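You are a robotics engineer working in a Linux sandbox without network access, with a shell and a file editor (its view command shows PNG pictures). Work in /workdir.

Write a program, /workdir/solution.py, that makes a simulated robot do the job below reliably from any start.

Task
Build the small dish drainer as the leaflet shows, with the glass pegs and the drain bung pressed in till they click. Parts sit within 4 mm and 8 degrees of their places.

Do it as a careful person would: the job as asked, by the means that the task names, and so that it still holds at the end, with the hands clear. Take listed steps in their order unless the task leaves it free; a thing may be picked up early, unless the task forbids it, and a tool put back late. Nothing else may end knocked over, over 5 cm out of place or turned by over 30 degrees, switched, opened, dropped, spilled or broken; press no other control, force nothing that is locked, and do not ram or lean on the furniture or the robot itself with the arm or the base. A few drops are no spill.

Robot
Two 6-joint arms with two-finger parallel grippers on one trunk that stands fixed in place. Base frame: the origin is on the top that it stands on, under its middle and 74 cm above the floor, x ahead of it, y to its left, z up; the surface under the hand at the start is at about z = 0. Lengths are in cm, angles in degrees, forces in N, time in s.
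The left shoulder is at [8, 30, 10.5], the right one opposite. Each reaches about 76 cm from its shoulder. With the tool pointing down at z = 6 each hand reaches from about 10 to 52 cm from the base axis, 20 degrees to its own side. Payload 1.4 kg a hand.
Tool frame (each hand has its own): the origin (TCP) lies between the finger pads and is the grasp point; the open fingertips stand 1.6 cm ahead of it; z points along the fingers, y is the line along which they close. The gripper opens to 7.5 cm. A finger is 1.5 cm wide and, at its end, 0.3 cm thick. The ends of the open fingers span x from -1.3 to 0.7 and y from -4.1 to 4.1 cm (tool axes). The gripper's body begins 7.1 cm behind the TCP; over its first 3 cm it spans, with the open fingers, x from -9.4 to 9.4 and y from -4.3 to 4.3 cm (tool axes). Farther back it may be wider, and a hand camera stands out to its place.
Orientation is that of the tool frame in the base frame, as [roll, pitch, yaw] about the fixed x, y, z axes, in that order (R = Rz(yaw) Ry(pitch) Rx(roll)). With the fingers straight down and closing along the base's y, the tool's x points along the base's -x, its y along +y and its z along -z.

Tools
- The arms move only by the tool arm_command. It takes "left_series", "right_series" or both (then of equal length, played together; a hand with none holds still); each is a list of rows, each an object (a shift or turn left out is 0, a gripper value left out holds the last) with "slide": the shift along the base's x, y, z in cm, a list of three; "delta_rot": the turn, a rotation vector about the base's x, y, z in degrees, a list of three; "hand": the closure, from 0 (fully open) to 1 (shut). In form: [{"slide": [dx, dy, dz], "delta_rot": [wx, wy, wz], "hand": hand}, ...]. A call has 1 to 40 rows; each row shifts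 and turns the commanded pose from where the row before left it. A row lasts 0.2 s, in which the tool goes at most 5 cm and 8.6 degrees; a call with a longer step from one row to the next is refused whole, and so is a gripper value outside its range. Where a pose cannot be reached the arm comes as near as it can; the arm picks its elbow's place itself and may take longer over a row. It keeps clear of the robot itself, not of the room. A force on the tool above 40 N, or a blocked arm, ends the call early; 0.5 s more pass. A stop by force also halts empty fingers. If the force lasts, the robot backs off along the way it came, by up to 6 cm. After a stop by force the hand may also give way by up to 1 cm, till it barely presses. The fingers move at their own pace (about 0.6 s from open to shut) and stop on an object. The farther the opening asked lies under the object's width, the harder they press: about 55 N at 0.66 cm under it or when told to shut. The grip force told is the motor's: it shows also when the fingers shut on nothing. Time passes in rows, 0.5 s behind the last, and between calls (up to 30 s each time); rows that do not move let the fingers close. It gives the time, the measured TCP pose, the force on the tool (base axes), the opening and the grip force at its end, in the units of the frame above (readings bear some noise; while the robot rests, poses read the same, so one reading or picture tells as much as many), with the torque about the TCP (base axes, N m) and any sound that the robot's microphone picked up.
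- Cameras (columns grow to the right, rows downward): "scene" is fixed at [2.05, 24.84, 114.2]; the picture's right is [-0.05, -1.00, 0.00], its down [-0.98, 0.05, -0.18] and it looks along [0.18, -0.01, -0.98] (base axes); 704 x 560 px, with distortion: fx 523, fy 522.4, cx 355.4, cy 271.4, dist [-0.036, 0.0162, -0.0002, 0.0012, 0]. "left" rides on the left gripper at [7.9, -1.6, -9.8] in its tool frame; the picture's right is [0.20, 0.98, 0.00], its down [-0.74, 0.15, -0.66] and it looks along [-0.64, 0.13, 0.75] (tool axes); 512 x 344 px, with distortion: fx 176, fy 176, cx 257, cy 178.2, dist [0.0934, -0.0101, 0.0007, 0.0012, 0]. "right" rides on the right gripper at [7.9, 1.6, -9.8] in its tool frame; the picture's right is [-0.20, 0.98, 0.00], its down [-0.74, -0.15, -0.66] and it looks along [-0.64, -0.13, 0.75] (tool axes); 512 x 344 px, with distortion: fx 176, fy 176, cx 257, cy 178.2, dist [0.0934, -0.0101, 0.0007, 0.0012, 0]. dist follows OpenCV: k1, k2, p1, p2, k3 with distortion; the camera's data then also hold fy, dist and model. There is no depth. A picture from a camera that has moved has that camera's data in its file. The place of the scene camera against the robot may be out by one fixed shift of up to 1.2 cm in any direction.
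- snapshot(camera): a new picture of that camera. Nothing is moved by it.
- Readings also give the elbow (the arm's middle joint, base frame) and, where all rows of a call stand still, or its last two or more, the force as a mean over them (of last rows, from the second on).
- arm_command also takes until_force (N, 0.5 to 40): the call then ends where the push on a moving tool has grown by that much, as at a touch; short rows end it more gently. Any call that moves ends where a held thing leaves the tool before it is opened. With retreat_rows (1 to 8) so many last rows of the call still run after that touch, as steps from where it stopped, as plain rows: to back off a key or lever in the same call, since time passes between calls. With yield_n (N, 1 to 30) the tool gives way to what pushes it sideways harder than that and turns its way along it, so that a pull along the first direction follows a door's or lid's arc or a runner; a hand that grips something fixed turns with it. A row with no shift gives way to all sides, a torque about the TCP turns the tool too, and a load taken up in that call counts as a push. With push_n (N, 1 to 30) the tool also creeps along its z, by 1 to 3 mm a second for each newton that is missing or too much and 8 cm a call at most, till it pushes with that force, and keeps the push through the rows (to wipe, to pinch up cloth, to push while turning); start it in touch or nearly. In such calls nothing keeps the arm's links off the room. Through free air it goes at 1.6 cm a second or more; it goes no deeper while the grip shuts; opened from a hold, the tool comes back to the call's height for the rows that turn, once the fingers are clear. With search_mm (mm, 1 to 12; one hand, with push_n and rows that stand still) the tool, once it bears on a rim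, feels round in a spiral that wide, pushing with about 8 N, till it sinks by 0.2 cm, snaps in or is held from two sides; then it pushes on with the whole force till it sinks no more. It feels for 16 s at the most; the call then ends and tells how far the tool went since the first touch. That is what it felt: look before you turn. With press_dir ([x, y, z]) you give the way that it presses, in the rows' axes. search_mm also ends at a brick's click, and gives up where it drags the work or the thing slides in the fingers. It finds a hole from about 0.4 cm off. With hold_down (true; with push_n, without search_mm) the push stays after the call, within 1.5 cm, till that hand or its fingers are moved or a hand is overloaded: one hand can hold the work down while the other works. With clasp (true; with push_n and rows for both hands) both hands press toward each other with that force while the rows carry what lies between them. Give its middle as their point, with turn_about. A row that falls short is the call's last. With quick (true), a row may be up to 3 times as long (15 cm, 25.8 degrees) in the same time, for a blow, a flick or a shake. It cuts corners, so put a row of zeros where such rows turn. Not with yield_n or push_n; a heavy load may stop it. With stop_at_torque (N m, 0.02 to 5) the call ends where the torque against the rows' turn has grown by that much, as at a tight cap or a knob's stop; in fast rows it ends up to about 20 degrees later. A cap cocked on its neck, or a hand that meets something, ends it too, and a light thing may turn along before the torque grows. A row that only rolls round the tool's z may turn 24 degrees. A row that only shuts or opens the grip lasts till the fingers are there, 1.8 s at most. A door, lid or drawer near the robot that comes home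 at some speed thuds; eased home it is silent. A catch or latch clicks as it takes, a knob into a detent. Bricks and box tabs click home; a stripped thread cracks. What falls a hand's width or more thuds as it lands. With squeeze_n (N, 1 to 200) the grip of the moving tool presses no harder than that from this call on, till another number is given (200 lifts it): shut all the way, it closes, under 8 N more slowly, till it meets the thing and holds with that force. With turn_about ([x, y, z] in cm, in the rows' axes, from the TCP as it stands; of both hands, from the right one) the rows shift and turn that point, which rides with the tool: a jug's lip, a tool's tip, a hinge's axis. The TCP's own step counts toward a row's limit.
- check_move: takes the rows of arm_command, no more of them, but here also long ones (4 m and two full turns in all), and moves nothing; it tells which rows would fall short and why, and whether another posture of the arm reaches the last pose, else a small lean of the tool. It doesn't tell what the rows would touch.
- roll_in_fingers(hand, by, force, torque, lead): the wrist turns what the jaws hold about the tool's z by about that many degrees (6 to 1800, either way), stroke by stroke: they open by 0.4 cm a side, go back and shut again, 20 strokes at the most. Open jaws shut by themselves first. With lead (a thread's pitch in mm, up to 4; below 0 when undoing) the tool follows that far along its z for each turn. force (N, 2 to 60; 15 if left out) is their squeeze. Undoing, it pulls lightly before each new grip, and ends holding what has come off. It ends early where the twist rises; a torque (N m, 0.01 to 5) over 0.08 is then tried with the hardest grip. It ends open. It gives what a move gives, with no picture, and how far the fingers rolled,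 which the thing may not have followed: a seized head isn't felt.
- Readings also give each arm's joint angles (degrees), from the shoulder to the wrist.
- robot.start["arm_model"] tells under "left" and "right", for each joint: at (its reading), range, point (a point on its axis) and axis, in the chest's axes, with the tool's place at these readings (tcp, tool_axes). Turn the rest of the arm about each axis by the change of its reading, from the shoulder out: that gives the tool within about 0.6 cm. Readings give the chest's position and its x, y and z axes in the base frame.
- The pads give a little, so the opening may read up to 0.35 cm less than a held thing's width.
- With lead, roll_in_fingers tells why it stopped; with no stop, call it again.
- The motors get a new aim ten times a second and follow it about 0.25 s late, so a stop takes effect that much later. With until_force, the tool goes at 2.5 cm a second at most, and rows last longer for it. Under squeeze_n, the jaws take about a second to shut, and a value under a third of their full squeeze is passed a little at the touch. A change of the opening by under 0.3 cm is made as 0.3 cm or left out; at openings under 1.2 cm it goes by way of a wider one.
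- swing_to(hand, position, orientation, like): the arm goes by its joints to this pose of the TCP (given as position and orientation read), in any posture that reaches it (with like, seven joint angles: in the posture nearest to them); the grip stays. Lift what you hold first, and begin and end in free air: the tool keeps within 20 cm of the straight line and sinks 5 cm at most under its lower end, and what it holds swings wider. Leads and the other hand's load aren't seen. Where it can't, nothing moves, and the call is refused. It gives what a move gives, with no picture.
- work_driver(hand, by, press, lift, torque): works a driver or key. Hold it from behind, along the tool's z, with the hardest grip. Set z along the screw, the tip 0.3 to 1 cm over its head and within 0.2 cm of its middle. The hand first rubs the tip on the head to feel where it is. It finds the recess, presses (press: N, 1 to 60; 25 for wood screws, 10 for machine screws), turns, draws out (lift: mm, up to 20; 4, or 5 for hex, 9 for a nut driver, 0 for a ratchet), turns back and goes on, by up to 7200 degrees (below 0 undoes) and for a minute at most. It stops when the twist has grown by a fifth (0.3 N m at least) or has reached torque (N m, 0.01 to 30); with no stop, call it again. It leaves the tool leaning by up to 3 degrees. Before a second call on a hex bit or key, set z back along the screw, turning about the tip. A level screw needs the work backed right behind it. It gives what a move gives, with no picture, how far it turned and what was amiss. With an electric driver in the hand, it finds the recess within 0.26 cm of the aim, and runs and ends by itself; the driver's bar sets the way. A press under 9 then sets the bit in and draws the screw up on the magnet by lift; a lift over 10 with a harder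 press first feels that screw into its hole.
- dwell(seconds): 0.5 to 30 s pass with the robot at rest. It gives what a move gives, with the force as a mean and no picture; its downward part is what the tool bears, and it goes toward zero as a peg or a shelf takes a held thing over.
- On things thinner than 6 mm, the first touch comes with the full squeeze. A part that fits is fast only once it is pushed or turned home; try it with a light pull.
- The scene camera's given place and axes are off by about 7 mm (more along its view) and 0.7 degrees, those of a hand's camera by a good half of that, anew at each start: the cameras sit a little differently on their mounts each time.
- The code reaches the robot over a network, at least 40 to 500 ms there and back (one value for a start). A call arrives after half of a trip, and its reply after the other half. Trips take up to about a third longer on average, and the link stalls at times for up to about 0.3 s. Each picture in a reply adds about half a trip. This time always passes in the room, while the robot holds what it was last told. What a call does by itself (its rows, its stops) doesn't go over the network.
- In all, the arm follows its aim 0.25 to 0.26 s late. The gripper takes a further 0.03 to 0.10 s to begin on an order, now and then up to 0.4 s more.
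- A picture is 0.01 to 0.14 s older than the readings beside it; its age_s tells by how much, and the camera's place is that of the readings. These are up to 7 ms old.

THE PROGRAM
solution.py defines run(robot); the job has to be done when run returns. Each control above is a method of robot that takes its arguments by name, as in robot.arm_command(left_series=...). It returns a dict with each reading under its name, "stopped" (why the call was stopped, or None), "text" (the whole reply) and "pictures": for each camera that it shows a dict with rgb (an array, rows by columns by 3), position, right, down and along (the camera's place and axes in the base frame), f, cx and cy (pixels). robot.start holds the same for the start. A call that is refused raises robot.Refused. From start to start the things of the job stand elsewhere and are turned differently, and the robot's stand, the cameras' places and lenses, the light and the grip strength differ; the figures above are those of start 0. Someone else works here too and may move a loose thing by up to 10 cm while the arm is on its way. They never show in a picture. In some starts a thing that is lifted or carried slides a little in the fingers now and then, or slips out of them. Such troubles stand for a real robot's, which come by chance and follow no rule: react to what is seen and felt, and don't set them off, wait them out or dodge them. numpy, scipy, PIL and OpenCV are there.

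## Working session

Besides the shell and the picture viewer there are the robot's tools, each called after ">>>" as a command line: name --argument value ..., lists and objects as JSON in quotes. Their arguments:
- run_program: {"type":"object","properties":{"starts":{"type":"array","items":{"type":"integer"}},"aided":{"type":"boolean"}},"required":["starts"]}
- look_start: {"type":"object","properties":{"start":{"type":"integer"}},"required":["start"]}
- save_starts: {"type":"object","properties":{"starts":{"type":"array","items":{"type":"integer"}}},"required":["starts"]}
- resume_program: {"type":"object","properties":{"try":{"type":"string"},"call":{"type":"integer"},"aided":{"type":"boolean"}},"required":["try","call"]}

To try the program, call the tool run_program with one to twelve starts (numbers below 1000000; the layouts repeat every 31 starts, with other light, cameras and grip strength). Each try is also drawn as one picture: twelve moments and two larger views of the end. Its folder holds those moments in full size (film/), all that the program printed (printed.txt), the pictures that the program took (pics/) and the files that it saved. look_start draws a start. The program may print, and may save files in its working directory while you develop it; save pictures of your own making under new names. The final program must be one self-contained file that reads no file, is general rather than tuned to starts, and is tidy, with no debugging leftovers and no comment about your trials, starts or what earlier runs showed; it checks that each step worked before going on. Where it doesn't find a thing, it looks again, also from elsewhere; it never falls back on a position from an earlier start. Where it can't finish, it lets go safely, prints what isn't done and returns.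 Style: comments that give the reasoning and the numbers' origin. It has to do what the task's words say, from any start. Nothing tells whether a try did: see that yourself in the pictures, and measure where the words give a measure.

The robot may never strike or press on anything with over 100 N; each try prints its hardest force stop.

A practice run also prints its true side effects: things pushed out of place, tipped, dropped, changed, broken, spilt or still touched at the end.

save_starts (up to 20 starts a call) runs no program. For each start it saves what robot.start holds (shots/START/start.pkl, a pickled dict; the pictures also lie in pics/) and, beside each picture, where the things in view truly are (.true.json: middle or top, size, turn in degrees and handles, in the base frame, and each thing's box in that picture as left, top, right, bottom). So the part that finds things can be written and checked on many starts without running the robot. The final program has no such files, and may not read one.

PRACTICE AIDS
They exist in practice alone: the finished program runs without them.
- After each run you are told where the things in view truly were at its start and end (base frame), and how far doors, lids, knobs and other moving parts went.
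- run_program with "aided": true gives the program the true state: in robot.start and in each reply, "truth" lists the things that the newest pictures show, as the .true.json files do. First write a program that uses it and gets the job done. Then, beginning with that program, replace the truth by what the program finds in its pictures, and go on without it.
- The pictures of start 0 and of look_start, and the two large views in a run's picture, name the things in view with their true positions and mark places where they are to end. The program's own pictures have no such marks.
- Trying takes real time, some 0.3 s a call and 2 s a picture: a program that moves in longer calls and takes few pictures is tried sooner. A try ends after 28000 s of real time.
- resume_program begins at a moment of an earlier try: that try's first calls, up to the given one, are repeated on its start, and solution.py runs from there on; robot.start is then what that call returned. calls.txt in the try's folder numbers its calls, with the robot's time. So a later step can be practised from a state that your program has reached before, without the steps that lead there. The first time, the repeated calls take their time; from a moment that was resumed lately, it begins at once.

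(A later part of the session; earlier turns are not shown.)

```bash
cd /workdir; cat src/3_vision.py src/4_scene.py
```

```text
# ---------------------------------------------------------------------------------------------
# Pictures, and the fit of an outline to their edges
# ---------------------------------------------------------------------------------------------

# A finger in the tool frame, y counted from its pad, as two convex pieces.
FINGER = [np.array([(0.6, 0, 1.65), (0.6, 0.3, 1.65), (-1.0, 0, 1.6), (-1.0, 0.3, 1.6),
                    (0.6, 0, -1.4), (0.6, 0.82, -1.4), (-3.2, 0, -1.4), (-3.2, 0.8, -1.4)]),
          np.array([(0.6, 0, -1.4), (0.6, 0.82, -1.4), (-3.2, 0, -1.4), (-3.2, 0.8, -1.4),
                    (0.6, 0, -6.6), (0.6, 2.5, -5.3), (0.6, 2.5, -7), (-8.5, 0, -6.6),
                    (-8.5, 2.5, -6.6)])]


def fingers(opening):
    return [(piece + opening / 2 * Y) * (1, side, 1) for piece in FINGER for side in (-1, 1)]


def finger_outline(opening):
    """The fingers' crisp edges; they show where the camera truly sits on its hand."""
    edges = Outline()
    for side in (-1, 1):
        for a, b, face in (((0.6, 0.38, 0.8), (0.6, 0.79, -1.3), 0),
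                           ((0.6, 0.96, -1.63), (0.6, 2.35, -4.98), 0),
                           ((-4.76, 0.21, -3.16), (-1.53, 0, 0.46), -1),
                           ((0.6, 0, -1.3), (0.6, 0, 0.8), 1),
                           ((0.5, 0.04, 1.655), (0.5, 0.14, 1.655), 0)):
            ends = (np.array([a, b]) + opening / 2 * Y) * (1, side, 1)
            edges.line(*ends[::-side], DARK, 0.05 if b[2] > 1.6 else 0.15, face=face * side * Y)
    return edges.rows


class View:
    """One picture of a hand camera, with the arm's joints and opening at that moment."""

    def __init__(self, picture, arm):
        self.arm, self.opening = arm, arm.opening
        self.lens = [picture[key] for key in ('f', 'fy', 'cx', 'cy', 'dist')]
        self.rgb = cv2.GaussianBlur(picture['rgb'].astype(np.float32), (0, 0), 0.6)
        self.q = arm.told.solve(camera_of(picture) @ inv(arm.told_mount), arm.q, margin=-5)[0]
        self.rgb = self.rgb[:int(0.72 * len(self.rgb))]     # below that lies the gripper's body
        self.blinds = [ConvexHull(carry(inv(arm.mount), piece)).equations
                       for piece in fingers(self.opening)]

    @property
    def camera(self):
        return self.arm.chain.forward(self.q) @ self.arm.mount

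    def pixels(self, points):
        f, fy, cx, cy, (k1, k2, p1, p2, k3) = self.lens
        x, y = np.moveaxis(points[..., :2] / np.maximum(points[..., 2:], 0.5), -1, 0)
        r2 = np.minimum(x * x + y * y, 5)       # beyond the corners the polynomial folds back
        bulge = 1 + r2 * (k1 + r2 * (k2 + r2 * k3))
        return np.stack([cx + f * (x * bulge + 2 * p1 * x * y + p2 * (r2 + 2 * x * x)),
                         cy + fy * (y * bulge + 2 * p2 * x * y + p1 * (r2 + 2 * y * y))], -1)

    def shows(self, points):
        """Pixels of these points (camera frame), and which of them are in plain sight."""
        at, size = self.pixels(points), np.array(self.rgb.shape[1::-1])
        seen = (points[..., 2] > 2) & ((at >= 3) & (at <= size - 4)).all(-1)
        for planes in self.blinds:
            # Where each sight line enters and leaves a finger, taken 1.2 mm (2 px) too stout.
            slope = points[seen] @ planes[:, :3].T + 1e-9
            meets = (0.12 - planes[:, 3]) / slope
            enters, leaves = np.where(slope < 0, meets, 0).max(1), np.where(slope > 0, meets, 1).min(1)
            seen[seen] = enters > leaves
        return at, seen

    def trace(self, rows, T):
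        """Project outline rows: pixels, outward normals, which show, and pixels per motion."""
        R = T[:3, :3]
        points, tangent = carry(T, rows[:, POINT]), rows[:, TANGENT] @ R.T
        points = points + rows[:, RADIUS] * unit(np.cross(points, tangent))
        at, seen = self.shows(points)
        slope = np.stack([self.pixels(points + 0.01 * axis) - at for axis in (X, Y, Z)], 2) / 0.01
        along = unit((slope @ tangent[..., None])[..., 0])
        normal = along[:, ::-1] * (-1, 1)
        sight = unit(points) @ R
        seen &= ~rows[:, FACE].any(1) | ((rows[:, FACE] * sight).sum(1) < -0.03)
        seen &= (rows[:, BACK] * sight).sum(1) >= 0
        pull = (normal[:, None] @ slope)[:, 0] @ R
        return at, normal, seen, np.c_[pull, RAD * np.cross(rows[:, POINT], pull)]

    def contrast(self, at, normal, kinds, reach):
        """Edge strength at half-pixel steps across each piece, in units of the grain."""
        steps = np.arange(-2 * reach - 2, 2 * reach + 3) / 2
        colours = 0
        for aside in (-0.8, 0, 0.8):
            spots = at[:, None] + steps[:, None] * normal[:, None]
            spots = (spots + aside * normal[:, None, ::-1] * (1, -1)).astype(np.float32)
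            colours = colours + cv2.remap(self.rgb, spots, None, cv2.INTER_CUBIC,
                                          borderMode=cv2.BORDER_REPLICATE) / 3
        fall = colours[:, :-2] - colours[:, 2:]
        strength = np.where(kinds.any(1)[:, None], (fall * kinds[:, None]).sum(2),
                            norm(fall, axis=2) / 2)
        return steps[1:-1], strength / (1.5 + 0.02 * colours[:, 1:-1].mean(2))


def camera_of(picture):
    axes = np.transpose([picture[key] for key in ('right', 'down', 'along')])
    return pose(picture['position'], turn_of(axes))


class Fit:
    """An outline's pose before the camera, starting from `guess` with covariance `doubt`.

    `pose` is the result, `step` the motion from the guess, `weight` the inverse covariance that
    the picture alone gives it, and `share` the part of the `count` pieces in sight that met an edge.
    """

    def __init__(self, view, rows, guess, doubt):
        self.view, self.rows, self.guess = view, rows, guess
        self.root = np.linalg.cholesky(doubt + 1e-9 * np.eye(6))
        self.x, self.weight, self.share, self.count = np.zeros(6), np.zeros((6, 6)), 0, 0
        if self.search():
            for reach in (4, 3, 2, 2):
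                self.refine(reach)

    @property
    def step(self):
        return self.root @ self.x

    @property
    def pose(self):
        return self.guess @ pose(*self.step.reshape(2, 3))

    def measure(self, reach=None):
        at, normal, seen, J = self.view.trace(self.rows, self.pose)
        self.count = seen.sum()
        if self.count < 10:
            return None
        J = J[seen]
        reach = reach or int(np.clip(3 * np.percentile(norm(J @ self.root, axis=1), 80), 4, 30))
        return (J, *self.view.contrast(at[seen], normal[seen], self.rows[seen, KIND], reach))

    def search(self):
        """Draw poses from the doubt and close in on those that put most pieces on edges."""
        measured = self.measure()
        if measured is None:
            return False
        J, steps, strength = measured
        pieces = slice(None, None, 1 + len(J) // 250)
        J, strength = J[pieces] @ self.root, np.maximum(strength[pieces], 0)
        merit = (strength / (1.5 + strength)).astype(np.float32)
        random, mean, root = np.random.default_rng(0), np.zeros(6), np.eye(6)
        for _ in range(6):
            drawn = mean + random.standard_normal((600, 6)) @ root.T
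            slack = 1 + 2 * int(0.5 * np.median(norm(J @ root, axis=1)))
            wide = cv2.blur(cv2.dilate(merit, np.ones((1, slack))), (slack, 1))
            index = np.clip(2 * (drawn @ J.T - steps[0]) + 0.5, 0, len(steps) - 1).astype(int)
            score = wide[np.arange(len(J)), index].mean(1) - 0.004 * (drawn ** 2).sum(1)
            best = drawn[np.argsort(-score)[:30]]
            mean, root = best.mean(0), np.linalg.cholesky(np.cov(best.T) + 0.1 * root @ root.T)
        self.x = best[:5].mean(0)
        return True

    def refine(self, reach):
        """Least squares on each piece's nearest clear edge; stray ones fade out."""
        measured = self.measure(reach)
        if measured is None:
            self.share = 0
            return
        J, steps, strength = measured
        left, middle, right = strength[:, :-2], strength[:, 1:-1], strength[:, 2:]
        peak = (middle > left) & (middle >= right) & (middle > 0.5)
        merit = peak * np.sqrt(np.maximum(middle, 0)) * np.exp(-(steps[1:-1] / reach) ** 2)
        pick = np.arange(len(J)), merit.argmax(1)
        left, middle, right = left[pick], middle[pick], right[pick]
        offset = steps[1:-1][pick[1]] + (right - left) / np.maximum(8 * middle - 4 * (left + right), 1e-6)
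        trust = peak[pick] * np.clip(middle / 2, 0, 1)
        A, start = J @ self.root, self.x
        for _ in range(4):
            miss = offset - A @ (self.x - start)
            # Neighbouring pieces share their errors, so each counts as good to 0.7 px only.
            weight = trust / (1 + (4 * miss / reach) ** 2) / max(0.7, reach / 3) ** 2
            self.x = self.x + np.linalg.solve(A.T * weight @ A + np.eye(6),
                                              A.T @ (weight * miss) - self.x)
        self.weight = J.T * weight @ J
        self.share = np.mean((trust > 0.3) & (abs(miss) < 1))


# ---------------------------------------------------------------------------------------------
# The things on the table, and how they are found
# ---------------------------------------------------------------------------------------------

# By how many cm and degrees a calibrated camera still strays: over the tray, and at full reach.
WOBBLE, STRAY = (0.07, 0.2), (0.15, 0.35)

# Shares of an outline that meet edges: true poses reach 0.75 to 1 and false ones stay under 0.5,
# except for long things that are shifted along themselves.
GOOD, SURE = 0.6, 0.88

# Against the green table, which cancels each camera's colour cast: log(red / green),
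# log(blue / green), the tolerance of these, and the range of log brightness.
COLOURS = {'table': (0.0, 0.02, 0.05, -1.0, 1.0), 'tray': (0.04, 0.21, 0.05, -1.2, 0.2),
           'rail': (0.34, -0.36, 0.11, -1.5, 2.0), 'wood': (0.26, -0.15, 0.09, -1.5, 2.0),
           'white': (0.1, 0.1, 0.035, -0.8, 2.0), 'teal': (-0.56, 0.05, 0.2, -1.5, 2.0),
           'black': (0.08, 0.12, 0.12, -9.0, -0.75)}


def tones(rgb):
    red, green, blue = np.moveaxis(np.log(np.maximum(rgb, 0) + 3), -1, 0)
    return np.stack([red - green, blue - green, green], -1)


def table_colour(views):
    """The middle of all mildly green pixels; wood is redder and the teal parts far greener."""
    seen = np.vstack([tones(view.rgb.reshape(-1, 3)[::5]) for view in views])
    red, blue = seen[:, 0], seen[:, 1]
    green = (red > -0.3) & (red < 0.08) & (red + blue < -0.16)
    return np.median(seen[green] if green.sum() > 200 else seen, axis=0)


def likeness(view, points, colour):
    """How well the picture shows this colour at these world points: 0 to 1, or nan if unseen."""
    local = carry(inv(view.camera), points)
    at, seen = view.shows(local)
    tone = tones(cv2.remap(view.rgb, at.astype(np.float32), None, cv2.INTER_LINEAR)) - view.arm.table
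    red, blue, tolerance, darkest, brightest = COLOURS[colour]
    match = np.clip(2 - norm(tone[..., :2] - (red, blue), axis=-1) / tolerance, 0, 1)
    match *= (tone[..., 2] > darkest) & (tone[..., 2] < brightest)
    # Flat sight lines cross too many other things.
    steep = view.camera[2, 3] - points[..., 2] > 0.35 * norm(local, axis=-1)
    return np.where(seen & steep, match, np.nan)


def candidates(views, patches, repeat, centre, reach, others=(), berth=0, count=5):
    """Poses on the free table near `centre` at which these colour patches fit best."""
    gap = 0.5
    margin = int(max(norm(points[:, :2], axis=1).max() for points, _, _ in patches) / gap) + 1
    half = int(reach / gap) + margin
    grid = np.stack(np.meshgrid(*(c + gap * np.arange(-half, half + 1) for c in centre[:2]), [0]), -1)[:, :, 0]
    layers = {}
    for points, colour, weight in patches:
        for point in points:
            layers.setdefault((colour, round(point[2], 1)), []).append([*point, weight / len(points)])
    yaws = np.arange(0, repeat, min(10, 120 / margin))
    scores = np.zeros((len(yaws), *grid.shape[:2]), np.float32)
    for (colour, z), points in layers.items():
        points = np.array(points)
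        seen = np.array([likeness(view, grid + z * Z, colour) for view in views])
        sights, seen = (~np.isnan(seen)).sum(0), np.nan_to_num(seen)
        # Bare table is often hidden behind things, so one sight of it is enough.
        layer = seen.max(0) if colour == 'table' else seen.sum(0) / np.maximum(sights, 1)
        layer = np.where(sights > 0, layer, 0.25).astype(np.float32)
        for score, yaw in zip(scores, yaws):
            column, row, _ = (margin + carry(flat(0, 0, yaw), points[:, :3]) / gap).round().astype(int).T
            kernel = np.zeros((2 * margin + 1,) * 2, np.float32)
            np.add.at(kernel, (row, column), points[:, 3])
            score += cv2.filter2D(layer, -1, kernel)
    free = abs(grid - centre)[..., :2].max(-1) <= reach
    for other in others:
        free &= distance(other, grid) > berth
    best = free * scores.max(0) / sum(max(weight, 0) for _, _, weight in patches)
    for _ in range(count):
        row, column = np.unravel_index(best.argmax(), best.shape)
        if best[row, column] < 0.35:
            return
        yield flat(*grid[row, column, :2], yaws[scores[:, row, column].argmax()])
        best[norm(grid - grid[row, column], axis=-1) < 2 + 0.15 * margin * gap] = 0


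def agreement(fits):
    """The share of edges met over several views. A few can match by chance, so ten that missed
    are counted in."""
    return sum(fit.share * fit.count for fit in fits) / (10 + sum(fit.count for fit in fits))


class Thing:
    """A part or a stand. It rests on the table (no parent), in another thing, or in a hand."""

    def __init__(self, kind, parent=None, local=None):
        self.kind, self.parent, self.local = kind, parent, local
        self.missing = local is None

    @property
    def pose(self):
        return self.local if self.parent is None else self.parent.pose @ self.local

    @property
    def root(self):
        return self.parent.root if isinstance(self.parent, Thing) else self

    def within(self, other):
        return self is other or isinstance(self.parent, Thing) and self.parent.within(other)


class Scene:
    GROUND = np.mgrid[-20:80, -80:100, 0:1][..., 0].transpose(1, 2, 0)     # a point per cm

    def __init__(self):
        self.things, self.bare = [], np.zeros(self.GROUND.shape[:2], bool)

    def add(self, *details):
        self.things.append(Thing(*details))
        return self.things[-1]

    def placed(self):
        return [thing for thing in self.things if thing.root.local is not None]

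    def note_table(self, view):
        self.bare |= likeness(view, self.GROUND, 'table') > 0.5

    def strange_ground(self):
        """Cells on or beside which something unknown may stand: no bare table was seen there."""
        known = self.bare.copy()
        for thing in self.placed():
            known |= distance(thing, self.GROUND + 0.5 * Z) < 2
        strange = cv2.morphologyEx(np.uint8(~known), cv2.MORPH_OPEN, np.ones((3, 3)))
        return cv2.dilate(strange, np.ones((3, 3)))

    def outline(self, view, thing, members=None):
        """The edges of a thing and of what it holds, in its own frame, less those behind others."""
        eye, known, rows = view.camera[:3, 3], [(other, other.pose) for other in self.placed()], []
        for member, T in known:
            if member in members if members else member.within(thing):
                points = carry(T, member.kind.outline.rows[:, POINT])
                clear = np.ones(len(points), bool)
                for other, U in known:
                    if other is not member:
                        start = carry(inv(U), eye)
                        ray = carry(inv(U), points) - start + 1e-9
                        for middle, half in other.kind.boxes:
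                            sides = np.array([(middle + s * (half + 0.1) - start) / ray for s in (-1, 1)])
                            enters, leaves = sides.min(0).max(1), sides.max(0).min(1)
                            clear &= (enters > leaves) | (enters > 0.985) | (leaves < 0)
                rows.append(carry_rows(inv(thing.pose) @ T, member.kind.outline.rows[clear]))
        return np.vstack(rows)

    def fit(self, view, thing, shift, turn, members=None):
        """Fit a thing that stands level, within about `shift` and `turn` of its known pose."""
        guess = inv(view.camera) @ thing.pose
        own = spread((shift, shift, 0.01), (0.01, 0.01, turn * (thing.kind.repeat > 1) + 0.01))
        doubt = own + spread(*STRAY, inv(guess))
        fit = Fit(view, self.outline(view, thing, members), guess, doubt)
        x, y, _, _, _, yaw = own @ inv(doubt) @ fit.step
        fit.level, fit.seen = thing.pose @ flat(x, y, yaw), view.camera @ fit.pose
        return fit

    def confirm(self, views, thing, shift, turn):
        """Refine a loose thing's pose in the nearest views; the share of its edges that they show."""
        near = sorted(views, key=lambda view: -view.trace(
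            thing.kind.outline.rows, inv(view.camera) @ thing.pose)[2].sum()
            / norm(view.camera[:3, 3] - thing.pose[:3, 3]))[:3]
        thing.local = max((self.fit(view, thing, shift, turn) for view in near),
                          key=lambda fit: fit.count * (fit.share - 0.5)).level
        return agreement([self.fit(view, thing, 0.2, 1) for view in near])

    def pin(self, views, thing, own):
        """The same for a thing that may lie any way up. Its covariance `own` shrinks view by view,
        as in a Kalman filter."""
        for _ in range(2):
            fits = []
            for view in views:
                guess = inv(view.camera) @ thing.pose
                doubt = own + spread(*STRAY, inv(guess))
                fits.append(Fit(view, self.outline(view, thing), guess, doubt))
                if fits[-1].share > 0.4:
                    gain = own @ inv(doubt)
                    thing.local = thing.local @ pose(*(gain @ fits[-1].step).reshape(2, 3))
                    own = own - gain @ (doubt - inv(inv(doubt) + fits[-1].weight)) @ gain.T
        return agreement(fits)

    def find(self, views, thing, centre, reach, least=GOOD):
        """Search for a loose thing by colour, and accept the place where its edges agree best."""
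        before, found = thing.local, None
        others = [other for other in self.placed() if other.root is not thing and other.parent is None]
        patches = list(thing.kind.patches)
        for part in self.things:
            if part.parent is thing and thing.kind is not tray_kind:
                patches += [(carry(part.local, points), *rest) for points, *rest in part.kind.patches]
        berth = min(thing.kind.boxes[0][1][:2]) - 0.5
        for thing.local in candidates(views, patches, thing.kind.repeat, centre, reach, others, berth):
            if thing.kind is tray_kind and abs(yaw_of(inv(before) @ thing.local)) > 90:
                thing.local = thing.local @ flat(0, 0, 180)
            share = self.confirm(views, thing, 0.5, 4)
            if share > least:
                least, found = share, thing.local
            if share > SURE:
                break
        thing.local = before if found is None else found
        thing.missing &= found is None
        return found is not None


def distance(thing, points):
    """From world points to a thing's bulk."""
    local = carry(inv(thing.pose), points)
    return np.min([norm(np.maximum(abs(local - middle) - half, 0), axis=-1)
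                   for middle, half in thing.kind.boxes], axis=0)
```

```bash
cd /workdir; cat src/5_arm.py src/6_calib.py src/7_plan.py src/dev.py
```

```text
# ---------------------------------------------------------------------------------------------
# The arm
# ---------------------------------------------------------------------------------------------

TALLEST = 12.5              # of the things that share the table
OVER_ALL = TALLEST + 1.5
FINGERTIP = np.array([0, 0, 1.65])


class Trouble(Exception):
    """A step did not work; the text says what was seen or felt."""


class Lost(Trouble):
    """Trying again would not help."""


class Missing(Trouble):
    """A thing has to be looked for before the work can go on."""

    def __init__(self, thing, why='is not at its place'):
        super().__init__(f'the {thing.kind.name} {why}')
        thing.missing = True


class Arm:
    """One arm with its camera. `told` are the robot's own figures, `chain` the corrected ones."""

    def __init__(self, robot, side):
        start = robot.start
        self.robot, self.side = robot, side
        self.told, self.chain = (Chain(start['arm_model'][side], start['chest position'])
                                 for _ in range(2))
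        self.chain.low[2] = 29      # the elbow is stretched at 14 degrees, where moves fall short
        self.note(start)
        self.told_mount = inv(self.told.forward(self.q)) @ camera_of(start['pictures'][side])
        self.mount = self.told_mount
        self.clicked = False
        self.load = None            # the part between the pads, and the opening it was taken at
        self.width = 0
        self.table = None           # the table's colour as this camera sees it

    def note(self, reply):
        def reading(name):
            return np.array(reply[f'{self.side}_{name}'], float)
        turn = Rotation.from_euler('xyz', reading('orientation'), degrees=True)
        read = pose(reading('position'), turn.as_rotvec(degrees=True))
        self.q = self.told.solve(read, reading('joint angles')[Chain.JOINTS], margin=-5)[0]
        self.opening, self.force = float(reading('opening')), reading('contact_force')
        return reply

    @property
    def pose(self):
        return self.chain.forward(self.q)

    @property
    def shoulder(self):
        return self.chain.points[0]

    def call(self, control, **arguments):
        try:
            reply = getattr(self.robot, control)(**arguments)
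        except self.robot.Refused as refusal:
            raise Trouble(f'the robot refused a move ({refusal})') from None
        self.clicked |= 'snap' in str(reply.get('heard'))
        return reply

    def look(self):
        view = View(self.call('snapshot', camera=self.side)['pictures'][self.side], self)
        self.q = view.q
        return view

    def send(self, rows, **options):
        reply = self.note(self.call('arm_command', **{self.side + '_series': rows}, **options))
        if self.load and self.opening < self.width / 2:
            part, self.load = self.load, None
            part.parent, part.local = None, part.pose
            raise Missing(part, 'slipped out of the fingers')
        return reply

    def rows(self, path, step=np.inf, swing=np.inf):
        """Rows through these joint vectors, of `step` cm and `swing` degrees at most. They count
        from the reading, so the soft joints' present lag is made up for."""
        poses, rows = [self.told.forward(q) for q in [self.q, *path]], []
        for a, b in zip(poses, poses[1:]):
            shift, turn = b[:3, 3] - a[:3, 3], turn_of(b[:3, :3] @ a[:3, :3].T)
            count = 1 + int(max(norm(shift) / step, norm(turn) / swing))
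            rows += [{'slide': list(shift / count), 'delta_rot': list(turn / count)}] * count
        return rows

    def follow(self, path, step=2.5, rest=2, **options):
        """Pass through these joint vectors; `rest` still rows let the wrist settle."""
        rows = self.rows(path, step, min(8, 3 * step)) + [{}] * rest
        for first in range(0, len(rows), 40):
            reply = self.send(rows[first:first + 40], **options)
            if reply['stopped'] or 'out of reach' in reply['text']:
                break
        return reply

    def move(self, goal, pivot=(0, 0, 0), **options):
        """A straight move, solved every 2 cm."""
        count = 1 + int(norm((goal - self.pose)[:3, 3]) / 2)
        back, path = motion(inv(goal) @ self.pose), [self.q]
        for left in np.linspace(1, 0, count + 1)[1:]:
            path.append(self.chain.solve(goal @ pose(*left * back.reshape(2, 3)), path[-1], pivot, Chain.LAST)[0])
        return self.follow(path[1:], **options)

    def miss(self, goal, points):
        """How far these tool points are, sideways, from where `goal` has them."""
        return norm((carry(self.pose, points) - carry(goal, points))[:, :2], axis=1).max()

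    def land(self, goal, points, play, tries=6):
        """Come to `goal` till these tool points are within `play`. Friction leaves each joint behind
        on the side it came from, and one that reverses costs 2 to 4 mm. So every joint comes in by
        at least a degree, and the way it will go on when the tool sinks. That scatters by 0.6 mm."""
        pivot, chain = np.mean(points, axis=0), self.chain
        q = chain.solve(goal, self.q, pivot, Chain.LAST)[0]
        back = chain.solve(shifted(goal, 1.2 * Z), q, pivot, Chain.LAST)[0] - q
        back = np.where(back < 0, -1, 1) * np.maximum(abs(back), (1, 1, 1, 1.5, 1.5, 1.5))
        back = np.clip(q + back, chain.low + Chain.LAST / 2, chain.high - Chain.LAST / 2) - q
        end = q
        for _ in range(tries):
            self.follow([end + share * back for share in (1, 1, 0.75, 0.5, 0.25, 0)], step=1)
            miss = self.miss(goal, points)
            say(' L%.2f' % miss, end='')  #D
            if miss < play and abs(carry(self.pose, pivot) - carry(goal, pivot))[2] < 0.25:
                return
            end = q if miss > 0.2 else (q + self.q) / 2     # half of a small miss is only scatter

    def push(self, force, **options):
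        return self.send([{}] * 8, push_n=force, press_dir=[0, 0, -1], **options)

    def grip(self, opening, **options):
        return self.send([{'hand': float(np.clip(1 - opening / 7.5, 0, 1))}], **options)

    def climb(self, q, height, pivot):
        """Joints along the way straight up till `pivot` (tool frame) is that high. The wrist
        cannot keep the fingers upright far up, so the tool then leans outward about the pivot."""
        T = self.chain.forward(q)
        rise, path = height - carry(T, pivot)[2], [q]
        count = int(np.ceil(rise / 2))
        for k in range(count):
            path.append(self.chain.solve(shifted(T, rise * (k + 1) / count * Z), path[-1], pivot)[0])
        return path

    def route(self, q, height, pivot):
        """Up to `height`, across by the joints (which keeps them in range), and down to `q`."""
        up, down = self.climb(self.q, height, pivot), self.climb(q, height, pivot)
        a, b = self.chain.forward(up[-1]), self.chain.forward(down[-1])
        count = 1 + int(max(norm(a[:3, 3] - b[:3, 3]) / 2.3, abs(up[-1] - down[-1]).max() / 6))
        across = [self.climb(between, height, pivot)[-1]
                  for between in np.linspace(up[-1], down[-1], count + 1)[1:-1]]
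        return up[1:] + across + down[::-1]

    def obstacles(self, goal):
        """The robot's word on going to `goal` and 6 mm round it; it keeps clear of itself."""
        q = self.chain.solve(goal)[0]
        path = self.route(q, OVER_ALL, FINGERTIP)
        path = path[::-1 - len(path) // 20][::-1]
        path += [self.chain.solve(shifted(goal, 0.6 * (way - Z / 2)), q)[0] for way in spokes(4)]
        return self.call('check_move', **{self.side + '_series': self.rows(path)})['text']


# ---------------------------------------------------------------------------------------------
# Calibration: the readings are off by up to 6 degrees, mostly through fixed joint offsets
# ---------------------------------------------------------------------------------------------

class Calibration:
    """Joint offsets, camera mount, shoulder place and the tray's pose, from views of the tray.

    The first arm fixes the map, so its shoulder may only shift in height; a second arm shifts
    to agree with the tray as the first one saw it (`tray_known`).
    """

    def __init__(self, arm, tray, tray_known):
        self.arm, self.first_tray, self.sightings = arm, tray, {}
        shift, place = (1.5, (0.1, 0.1, 0.1)) if tray_known else (0.01, (2, 2, 4))
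        shoulder = (shift, shift, 0.3, 0.5, 1.0)
        self.mount_doubt = spread(0.35, 0.35, arm.told_mount)
        self.prior = np.diag(np.r_[[2.5] * 6, [1] * 6, shoulder, place] ** -2)
        self.prior[6:12, 6:12] = inv(self.mount_doubt)
        self.x, self.pull = np.zeros(20), np.zeros(20)
        self.solve()

    def apply(self, x):
        arm = self.arm
        arm.chain.offsets = x[:6]
        arm.mount = inv(pose(x[6:9], x[9:12])) @ arm.told_mount
        arm.chain.stand = pose(arm.shoulder + x[12:15], (*x[15:17], 0)) @ pose(-arm.shoulder)
        self.tray = self.first_tray @ flat(*x[17:])

    def misses(self, sightings):
        """How each sighted pose differs from the predicted one, and the slope of that."""
        def at(x):
            self.apply(x)
            return np.array([motion(inv(self.tray) @ view.camera @ seen) for view, seen in sightings])
        nudged = np.stack([at(self.x + 1e-3 * e) for e in np.eye(20)], -1)
        miss = at(self.x)
        return miss, (nudged - miss[..., None]) / 1e-3

    def solve(self):
        for _ in range(3):
            H, g = self.prior.copy(), self.pull - self.prior @ self.x
            if self.sightings:
                misses = self.misses([(view, fit.pose) for view, fit in self.sightings.items()])
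                for fit, miss, J in zip(self.sightings.values(), *misses):
                    W = inv(inv(fit.weight + np.eye(6)) + spread(*WOBBLE, inv(fit.pose)))
                    W = W / max(1, miss @ W @ miss / 15)    # a wrong fit must not drag the rest
                    H, g = H + J.T @ W @ J, g - J.T @ W @ miss
            self.x = self.x + np.linalg.solve(H, g)
        self.doubt = inv(H)
        self.apply(self.x)

    def add_fingers(self, view):
        blinds, view.blinds = view.blinds, []
        fit = Fit(view, finger_outline(view.opening), inv(self.arm.told_mount), self.mount_doubt)
        view.blinds = blinds
        if fit.share > 0.6:
            self.prior[6:12, 6:12] += fit.weight
            self.pull[6:12] += fit.weight @ fit.step
            self.solve()

    def add_tray(self, view, rows):
        guess = inv(view.camera) @ self.tray
        J = self.misses([(view, guess)])[1][0]
        fit = Fit(view, rows, guess, J @ self.doubt @ J.T + 2 * spread(*WOBBLE, inv(guess)))
        self.sightings.pop(view, None)
        if fit.share > 0.6 and fit.count > 60:
            self.sightings[view] = fit
        self.solve()
        return fit


# ---------------------------------------------------------------------------------------------
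# How each kind of part is taken and seated
# ---------------------------------------------------------------------------------------------

def hand_bulk(opening):
    """Points about 1 cm apart over the fingers and the underside of the body and camera."""
    points = list(sheet(9.6, 4.3, -7.1, 1.2))
    for z in np.linspace(1.6, -6.6, 10):
        far = np.interp(-z, (-1.6, -0.8, 3.5, 6.6), (-1.0, -1.2, -5.1, -9.0))
        thick = np.interp(-z, (-1.6, 1.4, 5.3), (0.3, 0.8, 2.5))
        points += itertools.product(np.linspace(0.6, far, 3 + int(-far)),
                                    np.outer((-1, 1), (opening / 2, opening / 2 + thick)).flat, [z])
    return np.array(points)


def grips(height, yaws, leans, slides=(0,), pad=(0, 0, 0)):
    """Tool poses in a part's frame, each with its cost. The tool's point `pad` comes to lie at
    `height`, slid toward the camera's side, and the tool leans about it. A push on a leaning tool
    drives the part sideways, so the cost grows with the square of the lean."""
    return sorted((((lean / 14) ** 2 + (lean > 0) / 5 + abs(slide - slides[0]),
                    pose(height * Z) @ facing(yaw) @ pose(slide * X, lean * Y) @ pose(-np.array(pad)))
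                   for yaw, lean, slide in itertools.product(yaws, leans, slides)),
                  key=lambda grip: grip[0])


class Handling:
    """`width` between the pads, `opening` on the way in and out, and the `lift` that frees the part
    from where it stands. Over its seat it meets the rim at height `entry` and is guided from
    `inside` down. It is home when it looks less than `proud` high or, without that, when it clicks.
    A `stiff` part can be rubbed over the rim till it drops in."""

    def __init__(self, grips, width, opening, lift, entry, inside, proud=-np.inf, stiff=False):
        self.grips, self.width, self.opening, self.lift = grips, width, opening, lift
        self.entry, self.inside, self.proud, self.stiff = entry, inside, proud, stiff
        self.clicks = proud < 0


ROUND = range(0, 360, 20)
LEANS = (0, -6, -12, -18, -25, -32, -40, -50, 10, 20)     # below 0 is outward, which eases the wrist
HANDLING = {
    rail_kind: Handling(grips(0.45, (0, 180), (0, 10, -10, 20, -20), (0, 2, -2, 4, -4), 1.6 * Z),
                        2.2, 3.4, 2.5, 1.5, 0.8, 0.35, stiff=True),
    # A hoop held by its bar would roll; its bent shoulder lies flat between the pads.
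    hoop_kind: Handling(grips(8.66, (0, 180), LEANS, [4.06], (-0.55, 0, -0.55)),
                        0.5, 2.2, 3.2, 1.65, 0.85, 0.7),
    cup_kind: Handling(grips(6.2, (90, 270), LEANS, (0, 1.5, -1.5)),
                       5.6, 7.3, 2.0, 1.15, 0.6, 0.45, stiff=True),
    divider_kind: Handling(grips(8.7, (0, 180), LEANS, pad=0.5 * Z),
                           0.4, 2.6, 2.4, 8.15, 6.5, 0.45),
    peg_kind: Handling(grips(9.0, ROUND, LEANS, pad=0.4 * Z),
                       1.4, 3.2, 1.8, 1.3, 0.85),
    # Opened less wide than the bung's flange, the fingertips cannot get down beside it.
    bung_kind: Handling(grips(1.55, ROUND, (0, -10, 10, -20), pad=1.6 * Z)
                        + grips(1.7, ROUND, (-30, -40), pad=1.6 * Z),
                        1.4, 2.4, 2.0, 0.8, 0.55, stiff=True)}


class Aim:
    """Where a seat may lie beside its pictured place (tray axes). The picture is mostly good to
    0.15 cm, a part finds its way in from about 0.13 cm, and each miss makes its spot less likely."""
    SPOTS = sheet(0.8, 0.8, 0, 0.04)

    def __init__(self):
        self.odds, self.drift = (1 + (norm(self.SPOTS, axis=1) / 0.15) ** 2) ** -2, np.zeros(3)

    def missed(self, offset, stop=None):
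        """The divider also tells what stopped it: the cup's rim (x) or the ribs inside (y)."""
        self.drift += 0.3 * (offset - self.drift - self.best) * (1, 1, 0)
        x, y, _ = np.exp(-((self.SPOTS - offset) / 0.13) ** 2).T
        self.odds *= {None: 1 - 0.7 * x * y, 'rim': 1 - 0.55 * x - 0.25 * x ** 0.4 * y,
                      'ribs': (0.2 + x ** 0.3) * (1 - 0.75 * y ** 1.5)}[stop]

    @property
    def best(self):
        """The likeliest spot, less the arm's drift so far."""
        return self.SPOTS[self.odds.argmax()] - self.drift


def clearance(scene, points, ignore):
    others = [thing for thing in scene.placed() if thing not in ignore]
    return min(distance(thing, points).min() for thing in others)


def plan(scene, arms, part, seat, failed):
    """The arm, the grip and the part's final pose that suit both the taking and the seating.
    `arms` come with a cost, the working one first. Grips that have `failed` on this part count
    against themselves."""
    how = HANDLING[part.kind]
    bulk = hand_bulk(how.opening)
    goals = [seat @ flat(0, 0, yaw) for yaw in range(0, 360, max(20, part.kind.repeat))]
    strange, known = scene.strange_ground(), {}

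    def key(arm, T):
        return arm, (T.round(3) + 0).tobytes()

    def strain(arm, place, grip, rise):
        """What speaks against holding the part so at `place` and `rise` above it."""
        T = place @ grip
        if key(arm, T) not in known:
            cost, points = np.inf, carry(T, bulk)
            room = min(clearance(scene, points + up * Z, [part]) for up in (0, 2))
            if room > 0.1:
                q, miss = arm.chain.solve(T)
                tilt = arm.chain.solve(shifted(T, rise * Z), q, inv(grip)[:3, 3])[1]
                if miss < 0.05 and tilt < 1.2:
                    i, j, _ = (points[points[:, 2] < TALLEST] - scene.GROUND[0, 0]).round().astype(int).T
                    cost = 8 * max(0, 1 - room) + 0.15 * strange[i, j].sum() + (q[5] / 90) ** 4 + 6 * tilt
            known[key(arm, T)] = cost
        return known[key(arm, T)]

    while True:
        best = (np.inf,)
        for (extra, arm), (cost, grip) in itertools.product(arms, how.grips):
            if extra + cost < best[0]:
                cost += (extra + 0.7 * sum(old is grip for old in failed)
                         + strain(arm, part.pose, grip, how.lift))
                for goal in goals:
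                    if cost < best[0]:
                        total = cost + strain(arm, goal, grip, how.entry + 0.5)
                        if total < best[0]:
                            best = total, arm, grip, goal
        if best[0] == np.inf:
            raise Trouble(f'no grip on the {part.kind.name} can be reached')
        _, arm, grip, goal = best
        # The working arm would fold away for the other one, so it does not count against that.
        bar = 'would meet' if arm is arms[0][1] else "would meet the robot's body"
        barred = [T for T in (part.pose @ grip, goal @ grip) if bar in arm.obstacles(T)]
        if not barred:
            return arm, grip, goal
        say(' BARRED', arm.side, barred[0][:3, 3], barred[0][:3, 2])  #D
        known.update((key(arm, T), np.inf) for T in barred)

# ---- development hooks (not part of the final program)
import pickle, os
np.set_printoptions(precision=2, suppress=True, linewidth=200)
_say = open('say.txt', 'w')
def say(*a, **k): print(*a, **k, file=_say, flush=True)
LOG = []
TAG = ['']
TRUTH = [None]
_view_init = View.__init__
def _logged_view(self, picture, arm):
    _view_init(self, picture, arm)
    self.n = len(LOG)
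    LOG.append(dict(pic=dict(picture, rgb=picture['rgb'][:250].copy()) if 0 else picture, side=arm.side, q=self.q, opening=arm.opening, tag=TAG[0], offsets=arm.chain.offsets.copy(),
                    stand=arm.chain.stand.copy(), mount=arm.mount.copy(), fits=[], truth=TRUTH[0], call=CALLS[0],
                    things=[(t.kind.name, t.pose.copy() if t.root.local is not None else None, t.missing, t.parent.kind.name if isinstance(t.parent, Thing) else t.parent and 'arm') for t in JOB[0].scene.things], table=arm.table))
View.__init__ = _logged_view
_fit_init = Fit.__init__
def _logged_fit(self, view, outline, guess, doubt):
    _fit_init(self, view, outline, guess, doubt)
    if hasattr(view, 'n'): LOG[view.n]['fits'].append(dict(rows=outline, guess=guess, doubt=doubt, pose=self.pose, share=self.share, count=self.count))
Fit.__init__ = _logged_fit
_send = Arm.send
def _logged_send(self, rows, **o):
    r = _send(self, rows, **o)
    extra = [l for l in r['text'].split('\n') if not l.startswith(('left_', 'right_', 'chest', 't:', 'left joints', 'right joints'))]
    T = self.pose
    extra += [f'{k}={v}' for k, v in r.items() if not k.startswith(('left', 'right', 'chest')) and not k.startswith('the left tool went') and k not in ('t', 'text', 'stopped', 'pictures', 'truth')]
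    if VERBOSE[0] or extra or r['stopped']:
        say(' >%d t%.0f %s p' % (CALLS[0], r['t'], self.side[0]), T[:3, 3], 'z', T[:3, 2], 'F', self.force, 'op', self.opening, o or '', (r['stopped'] or '').split(';')[0], [e for e in extra if not e.startswith('stopped')] or '')
    return r
Arm.send = _logged_send
JOB = [None]
_job_init = Job.__init__
def _logged_job(self, robot):
    JOB[0] = self; _job_init(self, robot)
Job.__init__ = _logged_job
VERBOSE = [False]
CALLS = [0]
class Counted:
    def __init__(s, r): s.r = r; s.start = r.start; s.Refused = r.Refused; s.truth = {}
    def __getattr__(s, k):
        f = getattr(s.r, k)
        def g(**a):
            CALLS[0] += 1
            r = f(**a)
            if k == 'snapshot': TRUTH[0] = r.get('truth')
            return r
        return g
def save_log(robot):
    pickle.dump(dict(start={k: v for k, v in robot.start.items()}, log=LOG), open('log.pkl', 'wb'))
```

```bash
cd /workdir; sed -n 1,290p src/8_job.py
```

```text
# ---------------------------------------------------------------------------------------------
# The job
# ---------------------------------------------------------------------------------------------

# Tool places (tray frame) and headings from which the cameras see the tray and the kit.
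TRAY_VIEWS = {'left': [(0, -4, 18, 0), (-8, -2, 13, -70), (8, -3, 13, 80), (0, 8, 14, 0)],
              'right': [(16, -3, 19, 75), (12, -9, 17, 0), (16, 8, 17, 135), (4, -4, 17, 75)]}
KIT_VIEWS = [(-20, -6, 20, 70), (-16, 6, 19, 10), (16, 4, 19, -25), (30, -2, 19, -50), (21, -12, 21, -75)]
# Headings and distances from which to look at the place where a part went missing.
CIRCUIT = [(0, 7), (0, -5), (50, 2), (85, 10), (0, 15), (-50, 2), (-85, 10)]


class Job:
    def __init__(self, robot):
        self.scene, self.arms = Scene(), [Arm(robot, 'left'), Arm(robot, 'right')]
        self.arm, self.seated, self.abandoned = self.arms[0], [], []
        add = self.scene.add
        add(mast_kind, None, flat(0, 0))
        for arm in self.arms:
            add(shoulder_kind, None, flat(*arm.shoulder[:2]))
        self.tray = add(tray_kind)
        self.rails = [add(rail_kind), add(rail_kind)]
        stand = add(hoop_stand_kind)
        self.hoops = [add(hoop_kind, stand, flat(x, 0, 90, 0.4)) for x in HOLES]
        self.cup = add(cup_kind)
        stand = add(peg_stand_kind)
        self.pegs = [add(peg_kind, stand, seat) for seat in PEG_SEATS]
        self.divider = add(divider_kind, add(divider_stand_kind), flat(0, 0, 0, 0.4))
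        self.bung = add(bung_kind)

    # ----- moving about

    @property
    def other(self):
        return self.arms[self.arm is self.arms[0]]

    @property
    def pivot(self):
        """The lowest point that travels with the hand, in the tool frame."""
        return self.arm.load.local[:3, 3] if self.arm.load else FINGERTIP

    def travel(self, goal, height=OVER_ALL):
        """A row that falls short ends the call, so the rest of the way is then planned anew."""
        arm = self.arm
        end = arm.chain.solve(goal, pivot=self.pivot)[0]
        for _ in range(2):
            reply = arm.follow(arm.route(end, height, self.pivot), rest=3)
            if reply['stopped']:
                raise Trouble(f"the arm was stopped on its way ({reply['stopped']})")
            if 'out of reach' not in reply['text']:
                return

    def rise(self, height, **options):
        """Straight up till the lowest point is that high."""
        arm = self.arm
        return arm.follow(arm.climb(arm.q, height, self.pivot), **options)

    def view_from(self, goal, height=OVER_ALL):
        """A picture from about this pose. The other arm's shoulder gets a wide berth, since the
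        robot's own guard does not know the errors of its readings."""
        away = (goal[:3, 3] - self.other.shoulder) * (1, 1, 0)
        self.travel(shifted(goal, unit(away) * max(0, 22 - norm(away))), height)
        return self.arm.look()

    def hover(self, goal):
        """Look down on where the tool is to go, from over all things and a little behind."""
        rise = OVER_ALL - carry(goal, self.pivot)[2]
        return self.view_from(shifted(goal, rise * (Z + 0.25 * unit(goal[:3, 0] * (1, 1, 0)))))

    def look_from(self, x, y, z, heading):
        frame = self.tray.pose @ flat(0, 0, 180 * (yaw_of(self.tray.pose) > 0))
        goal = shifted(facing(yaw_of(frame) + 90 + heading), carry(frame, (x, y, z)))
        return self.view_from(goal, min(z - 2, OVER_ALL))

    def look_at(self, point, heading=0, back=7):
        """From `back` cm before a point, looking `heading` degrees aside from the arm's own line."""
        foot = self.arm.shoulder * (1, 1, 0)
        x, y, _ = point - foot
        turned = facing(np.arctan2(y, x) / RAD + heading)
        way = (x, y, 0) + back * turned[:3, 0]
        view = self.view_from(shifted(turned, foot + unit(way) * np.clip(norm(way), 15, 41) + (OVER_ALL + 1.6) * Z))
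        self.scene.note_table(view)
        return view

    def park(self):
        """Fold the arm away to its own side, well over the table."""
        arm, side = self.arm, np.sign(self.arm.shoulder[1])
        place = arm.shoulder * (1, 1, 0) + (15, 18 * side, 21)
        for _ in range(3):
            self.travel(shifted(facing(50 * side, 20 * pose(turn=50 * side * Z)[:3, :3] @ -Y), place), 17)
            if norm(arm.pose[:3, 3] - place) < 5:
                return
            arm.move(shifted(arm.pose, 5 * X + 5 * side * Y))
        raise Trouble(f'the {arm.side} arm could not be folded away')

    def use(self, arm):
        if arm is not self.arm:
            self.park()
            self.arm = arm
        if arm.table is None:
            self.calibrate([], TRAY_VIEWS[arm.side])

    # ----- finding things

    def calibrate(self, views, places):
        """Correct the working arm's figures from views of the tray; more views are appended."""
        arm, tray = self.arm, self.tray
        first = arm is self.arms[0]
        calibration = Calibration(arm, tray.pose, not first)

        def add(view):
            fit = calibration.add_tray(view, self.scene.outline(view, tray, self.groundwork))
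            if first:
                tray.local = calibration.tray
            return fit.share

        for place in places:
            views.append(self.look_from(*place))
            if len(calibration.sightings) < 3:
                calibration.add_fingers(views[-1])
            add(views[-1])
        shares = [add(view) for view in views]
        say('cal', arm.side, np.array(shares), calibration.x[:6], calibration.x[12:])  #D
        if len(calibration.sightings) < 3:
            raise Trouble(f'the {arm.side} camera could not make out the base')
        arm.table = table_colour(views)
        for view in views:
            self.scene.note_table(view)

    def find_tray(self):
        """Sets the tray's rough pose, which the calibration needs; gives the views taken."""
        arm, views = self.arm, [self.arm.look()]
        for place in ((21, 24, 19), (22, 6, 19), (20, 44, 19)):
            views.append(self.view_from(shifted(facing(0), place)))
            arm.table = table_colour(views)
            for found in candidates(views, tray_kind.patches, 180, np.array([28, 22, 0]), 30):
                for self.tray.local in (found, found @ flat(0, 0, 180)):
                    trial = Calibration(arm, self.tray.local, False)
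                    trial.add_fingers(views[-1])
                    fit = trial.add_tray(views[-1], tray_kind.outline.rows)
                    if fit.share > 0.75 and fit.count > 150:
                        return views
        raise Lost('the base was not found')

    def survey(self):
        left, self.arm = self.arms
        self.park()
        self.arm, tray = left, self.tray
        views = self.find_tray()
        self.calibrate(views, TRAY_VIEWS['left'] + KIT_VIEWS)
        tray.missing = False
        for thing in self.scene.things:
            if thing.local is None:
                found = self.scene.find(views, thing, tray.pose[:3, 3], 50)
                say(thing.kind.name, found and (thing.pose[:2, 3], round(yaw_of(thing.pose))), end='; ')  #D
        say()  #D

    def search(self, thing):
        """Look for a thing round its last place and then over the whole table, with either arm."""
        say(' SEARCH', thing.kind.name)  #D
        TAG[0] = f'search {thing.kind.name}'  #D
        arms = [self.arm] if thing is self.tray else [self.arm, self.other]
        if thing.local is not None:
            arms.sort(key=lambda arm: max(55, norm((thing.pose[:3, 3] - arm.shoulder)[:2])))
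        for arm in arms:
            self.use(arm)
            if self.sweep(thing):
                return
        raise Lost(f'the {thing.kind.name} was not found')

    def sweep(self, thing):
        views, middle = [], self.tray.pose[:3, 3]
        stands = thing.kind not in (hoop_kind, divider_kind, peg_kind)
        if thing.local is not None:
            centre = thing.pose[:3, 3]
            for heading, back in CIRCUIT:
                views.append(self.look_at(centre, heading, back))
                if stands and self.scene.find(views, thing, centre, 13):
                    return True
            if thing.kind in HANDLING and self.find_fallen(views, thing):
                return True
        for x, y in ((0, -30), (0, -42), (-14, -32), (12, -32), (17, -15), (17, 15), (0, 32)) * stands:
            views.append(self.look_at(middle + (x, y, 0)))
            if self.scene.find(views[-3:], thing, middle + (x, y, 0), 22):
                return True
        return False

    def find_fallen(self, views, part):
        """A part that fell may be back in its stand, in its seat, or anywhere near."""
        last, found = part.local, []
        for parent, local in (self.origin, (self.tray, self.seat)):
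            if parent:
                part.parent, part.local = parent, local
                share = self.scene.pin(views, part, spread((0.3, 0.3, 0.5), (3, 3, 3 * (part.kind.repeat > 1))))
                say(' pin', parent.kind.name, '%.2f' % share, motion(inv(local) @ part.local))  #D
                found.append((share, parent, part.local))
        share, part.parent, part.local = max(found, key=lambda entry: entry[0])
        part.missing = share < 0.5
        if part.missing:
            part.parent, part.local = None, last
        return not part.missing

    @property
    def groundwork(self):
        return [self.tray] + [rail for rail in self.rails if rail.parent is self.tray]

    def sight(self, view, thing, shift, turn, members=None):
        """Take a loose thing's place from this picture, which is what counts for a hand this near."""
        fit = self.scene.fit(view, thing, shift, turn, members)
        if fit.share < SURE and shift > 0.3:
            if self.scene.find([view], thing, thing.pose[:3, 3], 11, max(GOOD, fit.share + 0.1)):
                say(' REFOUND from %.2f' % fit.share, end='')  #D
                raise Missing(thing)
        say(' v%d %s %.2f %d' % (view.n, thing.kind.name, fit.share, fit.count), fit.step, end='')  #D
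        if fit.share < GOOD:
            raise Missing(thing)
        thing.local = fit.level
        return fit.seen

    def sight_tray(self, view, part, slack=1):
        """Near the cup little else shows, so for the divider the cup counts as part of the tray."""
        members = self.groundwork + [self.cup] * (part is self.divider)
        return self.sight(view, self.tray, 0.2 * slack, 0.5 * slack, members)

    def sight_site(self, view, part, slack=1):
        """The tray's pose as the parts that form this part's seat show it; they have some play."""
        tray = self.sight_tray(view, part, slack)
        site = {hoop_kind: self.rails, divider_kind: [self.cup]}.get(part.kind)
        if site:
            fit = Fit(view, self.scene.outline(view, self.tray, site), inv(view.camera) @ tray,
                      spread((0.1, 0.1, 0.03), (0.05, 0.05, 0.7), inv(self.tray.pose) @ site[0].pose))
            say(' site %.2f %d' % (fit.share, fit.count), fit.step, end='')  #D
            if fit.share > GOOD:
                return view.camera @ fit.pose
        return tray

    def sight_held(self, view, part):
        """The part's pose in the hand. One picture tells little about depth, so the part counts as
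        unmoved unless a slide (downward, with a turn between the pads) fits clearly better."""
        if part.kind is hoop_kind:      # seen edge-on, and its chrome mirrors what lies behind it
            return part.local
        tool, rows, eye = inv(part.local), self.scene.outline(view, part), inv(view.arm.mount)
        firm = spread(0.05, (0.3, 0.3, 0.3 * (part.kind.repeat > 1) + 0.01), tool)
        loose = firm + spread(0, 4 * Y, tool) + spread(0.7 * Z, 0)
        fits = [Fit(view, rows, eye @ hold, firm) for hold in self.holds]
        fits.append(Fit(view, rows, eye @ self.holds[0], loose))
        best = np.argmax([fit.share for fit in fits] - np.r_[0, [0.02] * (len(fits) - 2), 0.1])
        say(' held', *['%.2f' % f.share for f in fits], fits[0].count, fits[0].step, fits[-1].step, end='')  #D
        if fits[best].share < 0.5:
            return part.local
        if best == len(self.holds):
            say(' SLID', end='')  #D
            self.holds[1:] = [view.arm.mount @ fits[best].pose]
            best = -1
        part.local = self.holds[best]
        return view.arm.mount @ fits[best].pose

    # ----- taking and seating

    def choose(self, part, seat):
        """Settle on the arm, the grip and the way round in which the part goes in."""
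        for _ in range(4):
            arms = [(0, self.arm), (2 + 1.5 * (self.other.table is None), self.other)]
            arm, grip, goal = plan(self.scene, arms, part, self.tray.pose @ seat, self.failed)
            if arm is self.arm:
                return grip, inv(self.tray.pose) @ goal
            self.use(arm)
        raise Trouble(f'neither arm can seat the {part.kind.name}')

    def take(self, part, grip):
        arm, how, root = self.arm, HANDLING[part.kind], part.root
        aim = inv(root.pose) @ part.pose @ grip
        TAG[0] = f'hover {part.kind.name}'  #D
        self.sight(self.hover(root.pose @ aim), root, 0.5, 3)
        arm.grip(how.opening)
        above = (part.kind.top + 1 - carry(grip, FINGERTIP)[2]) * Z
        self.travel(shifted(root.pose @ aim, above + Z))
        TAG[0] = f'near {part.kind.name}'  #D
        for _ in range(3):
            before = root.pose @ aim
            goal = self.sight(arm.look(), root, 0.25, 1.5) @ aim
            arm.land(shifted(goal, above), [FINGERTIP], 0.15, tries=3)
            if norm((goal - before)[:3, 3]) < 0.4:
                break
        if arm.miss(goal, [FINGERTIP]) > 0.45:
            raise Trouble(f'the fingers could not be brought over the {part.kind.name}')
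        stopped = arm.move(goal, step=0.5, until_force=14)['stopped']
        if (arm.pose - goal)[2, 3] > (0.6 if stopped else 1.2):
```

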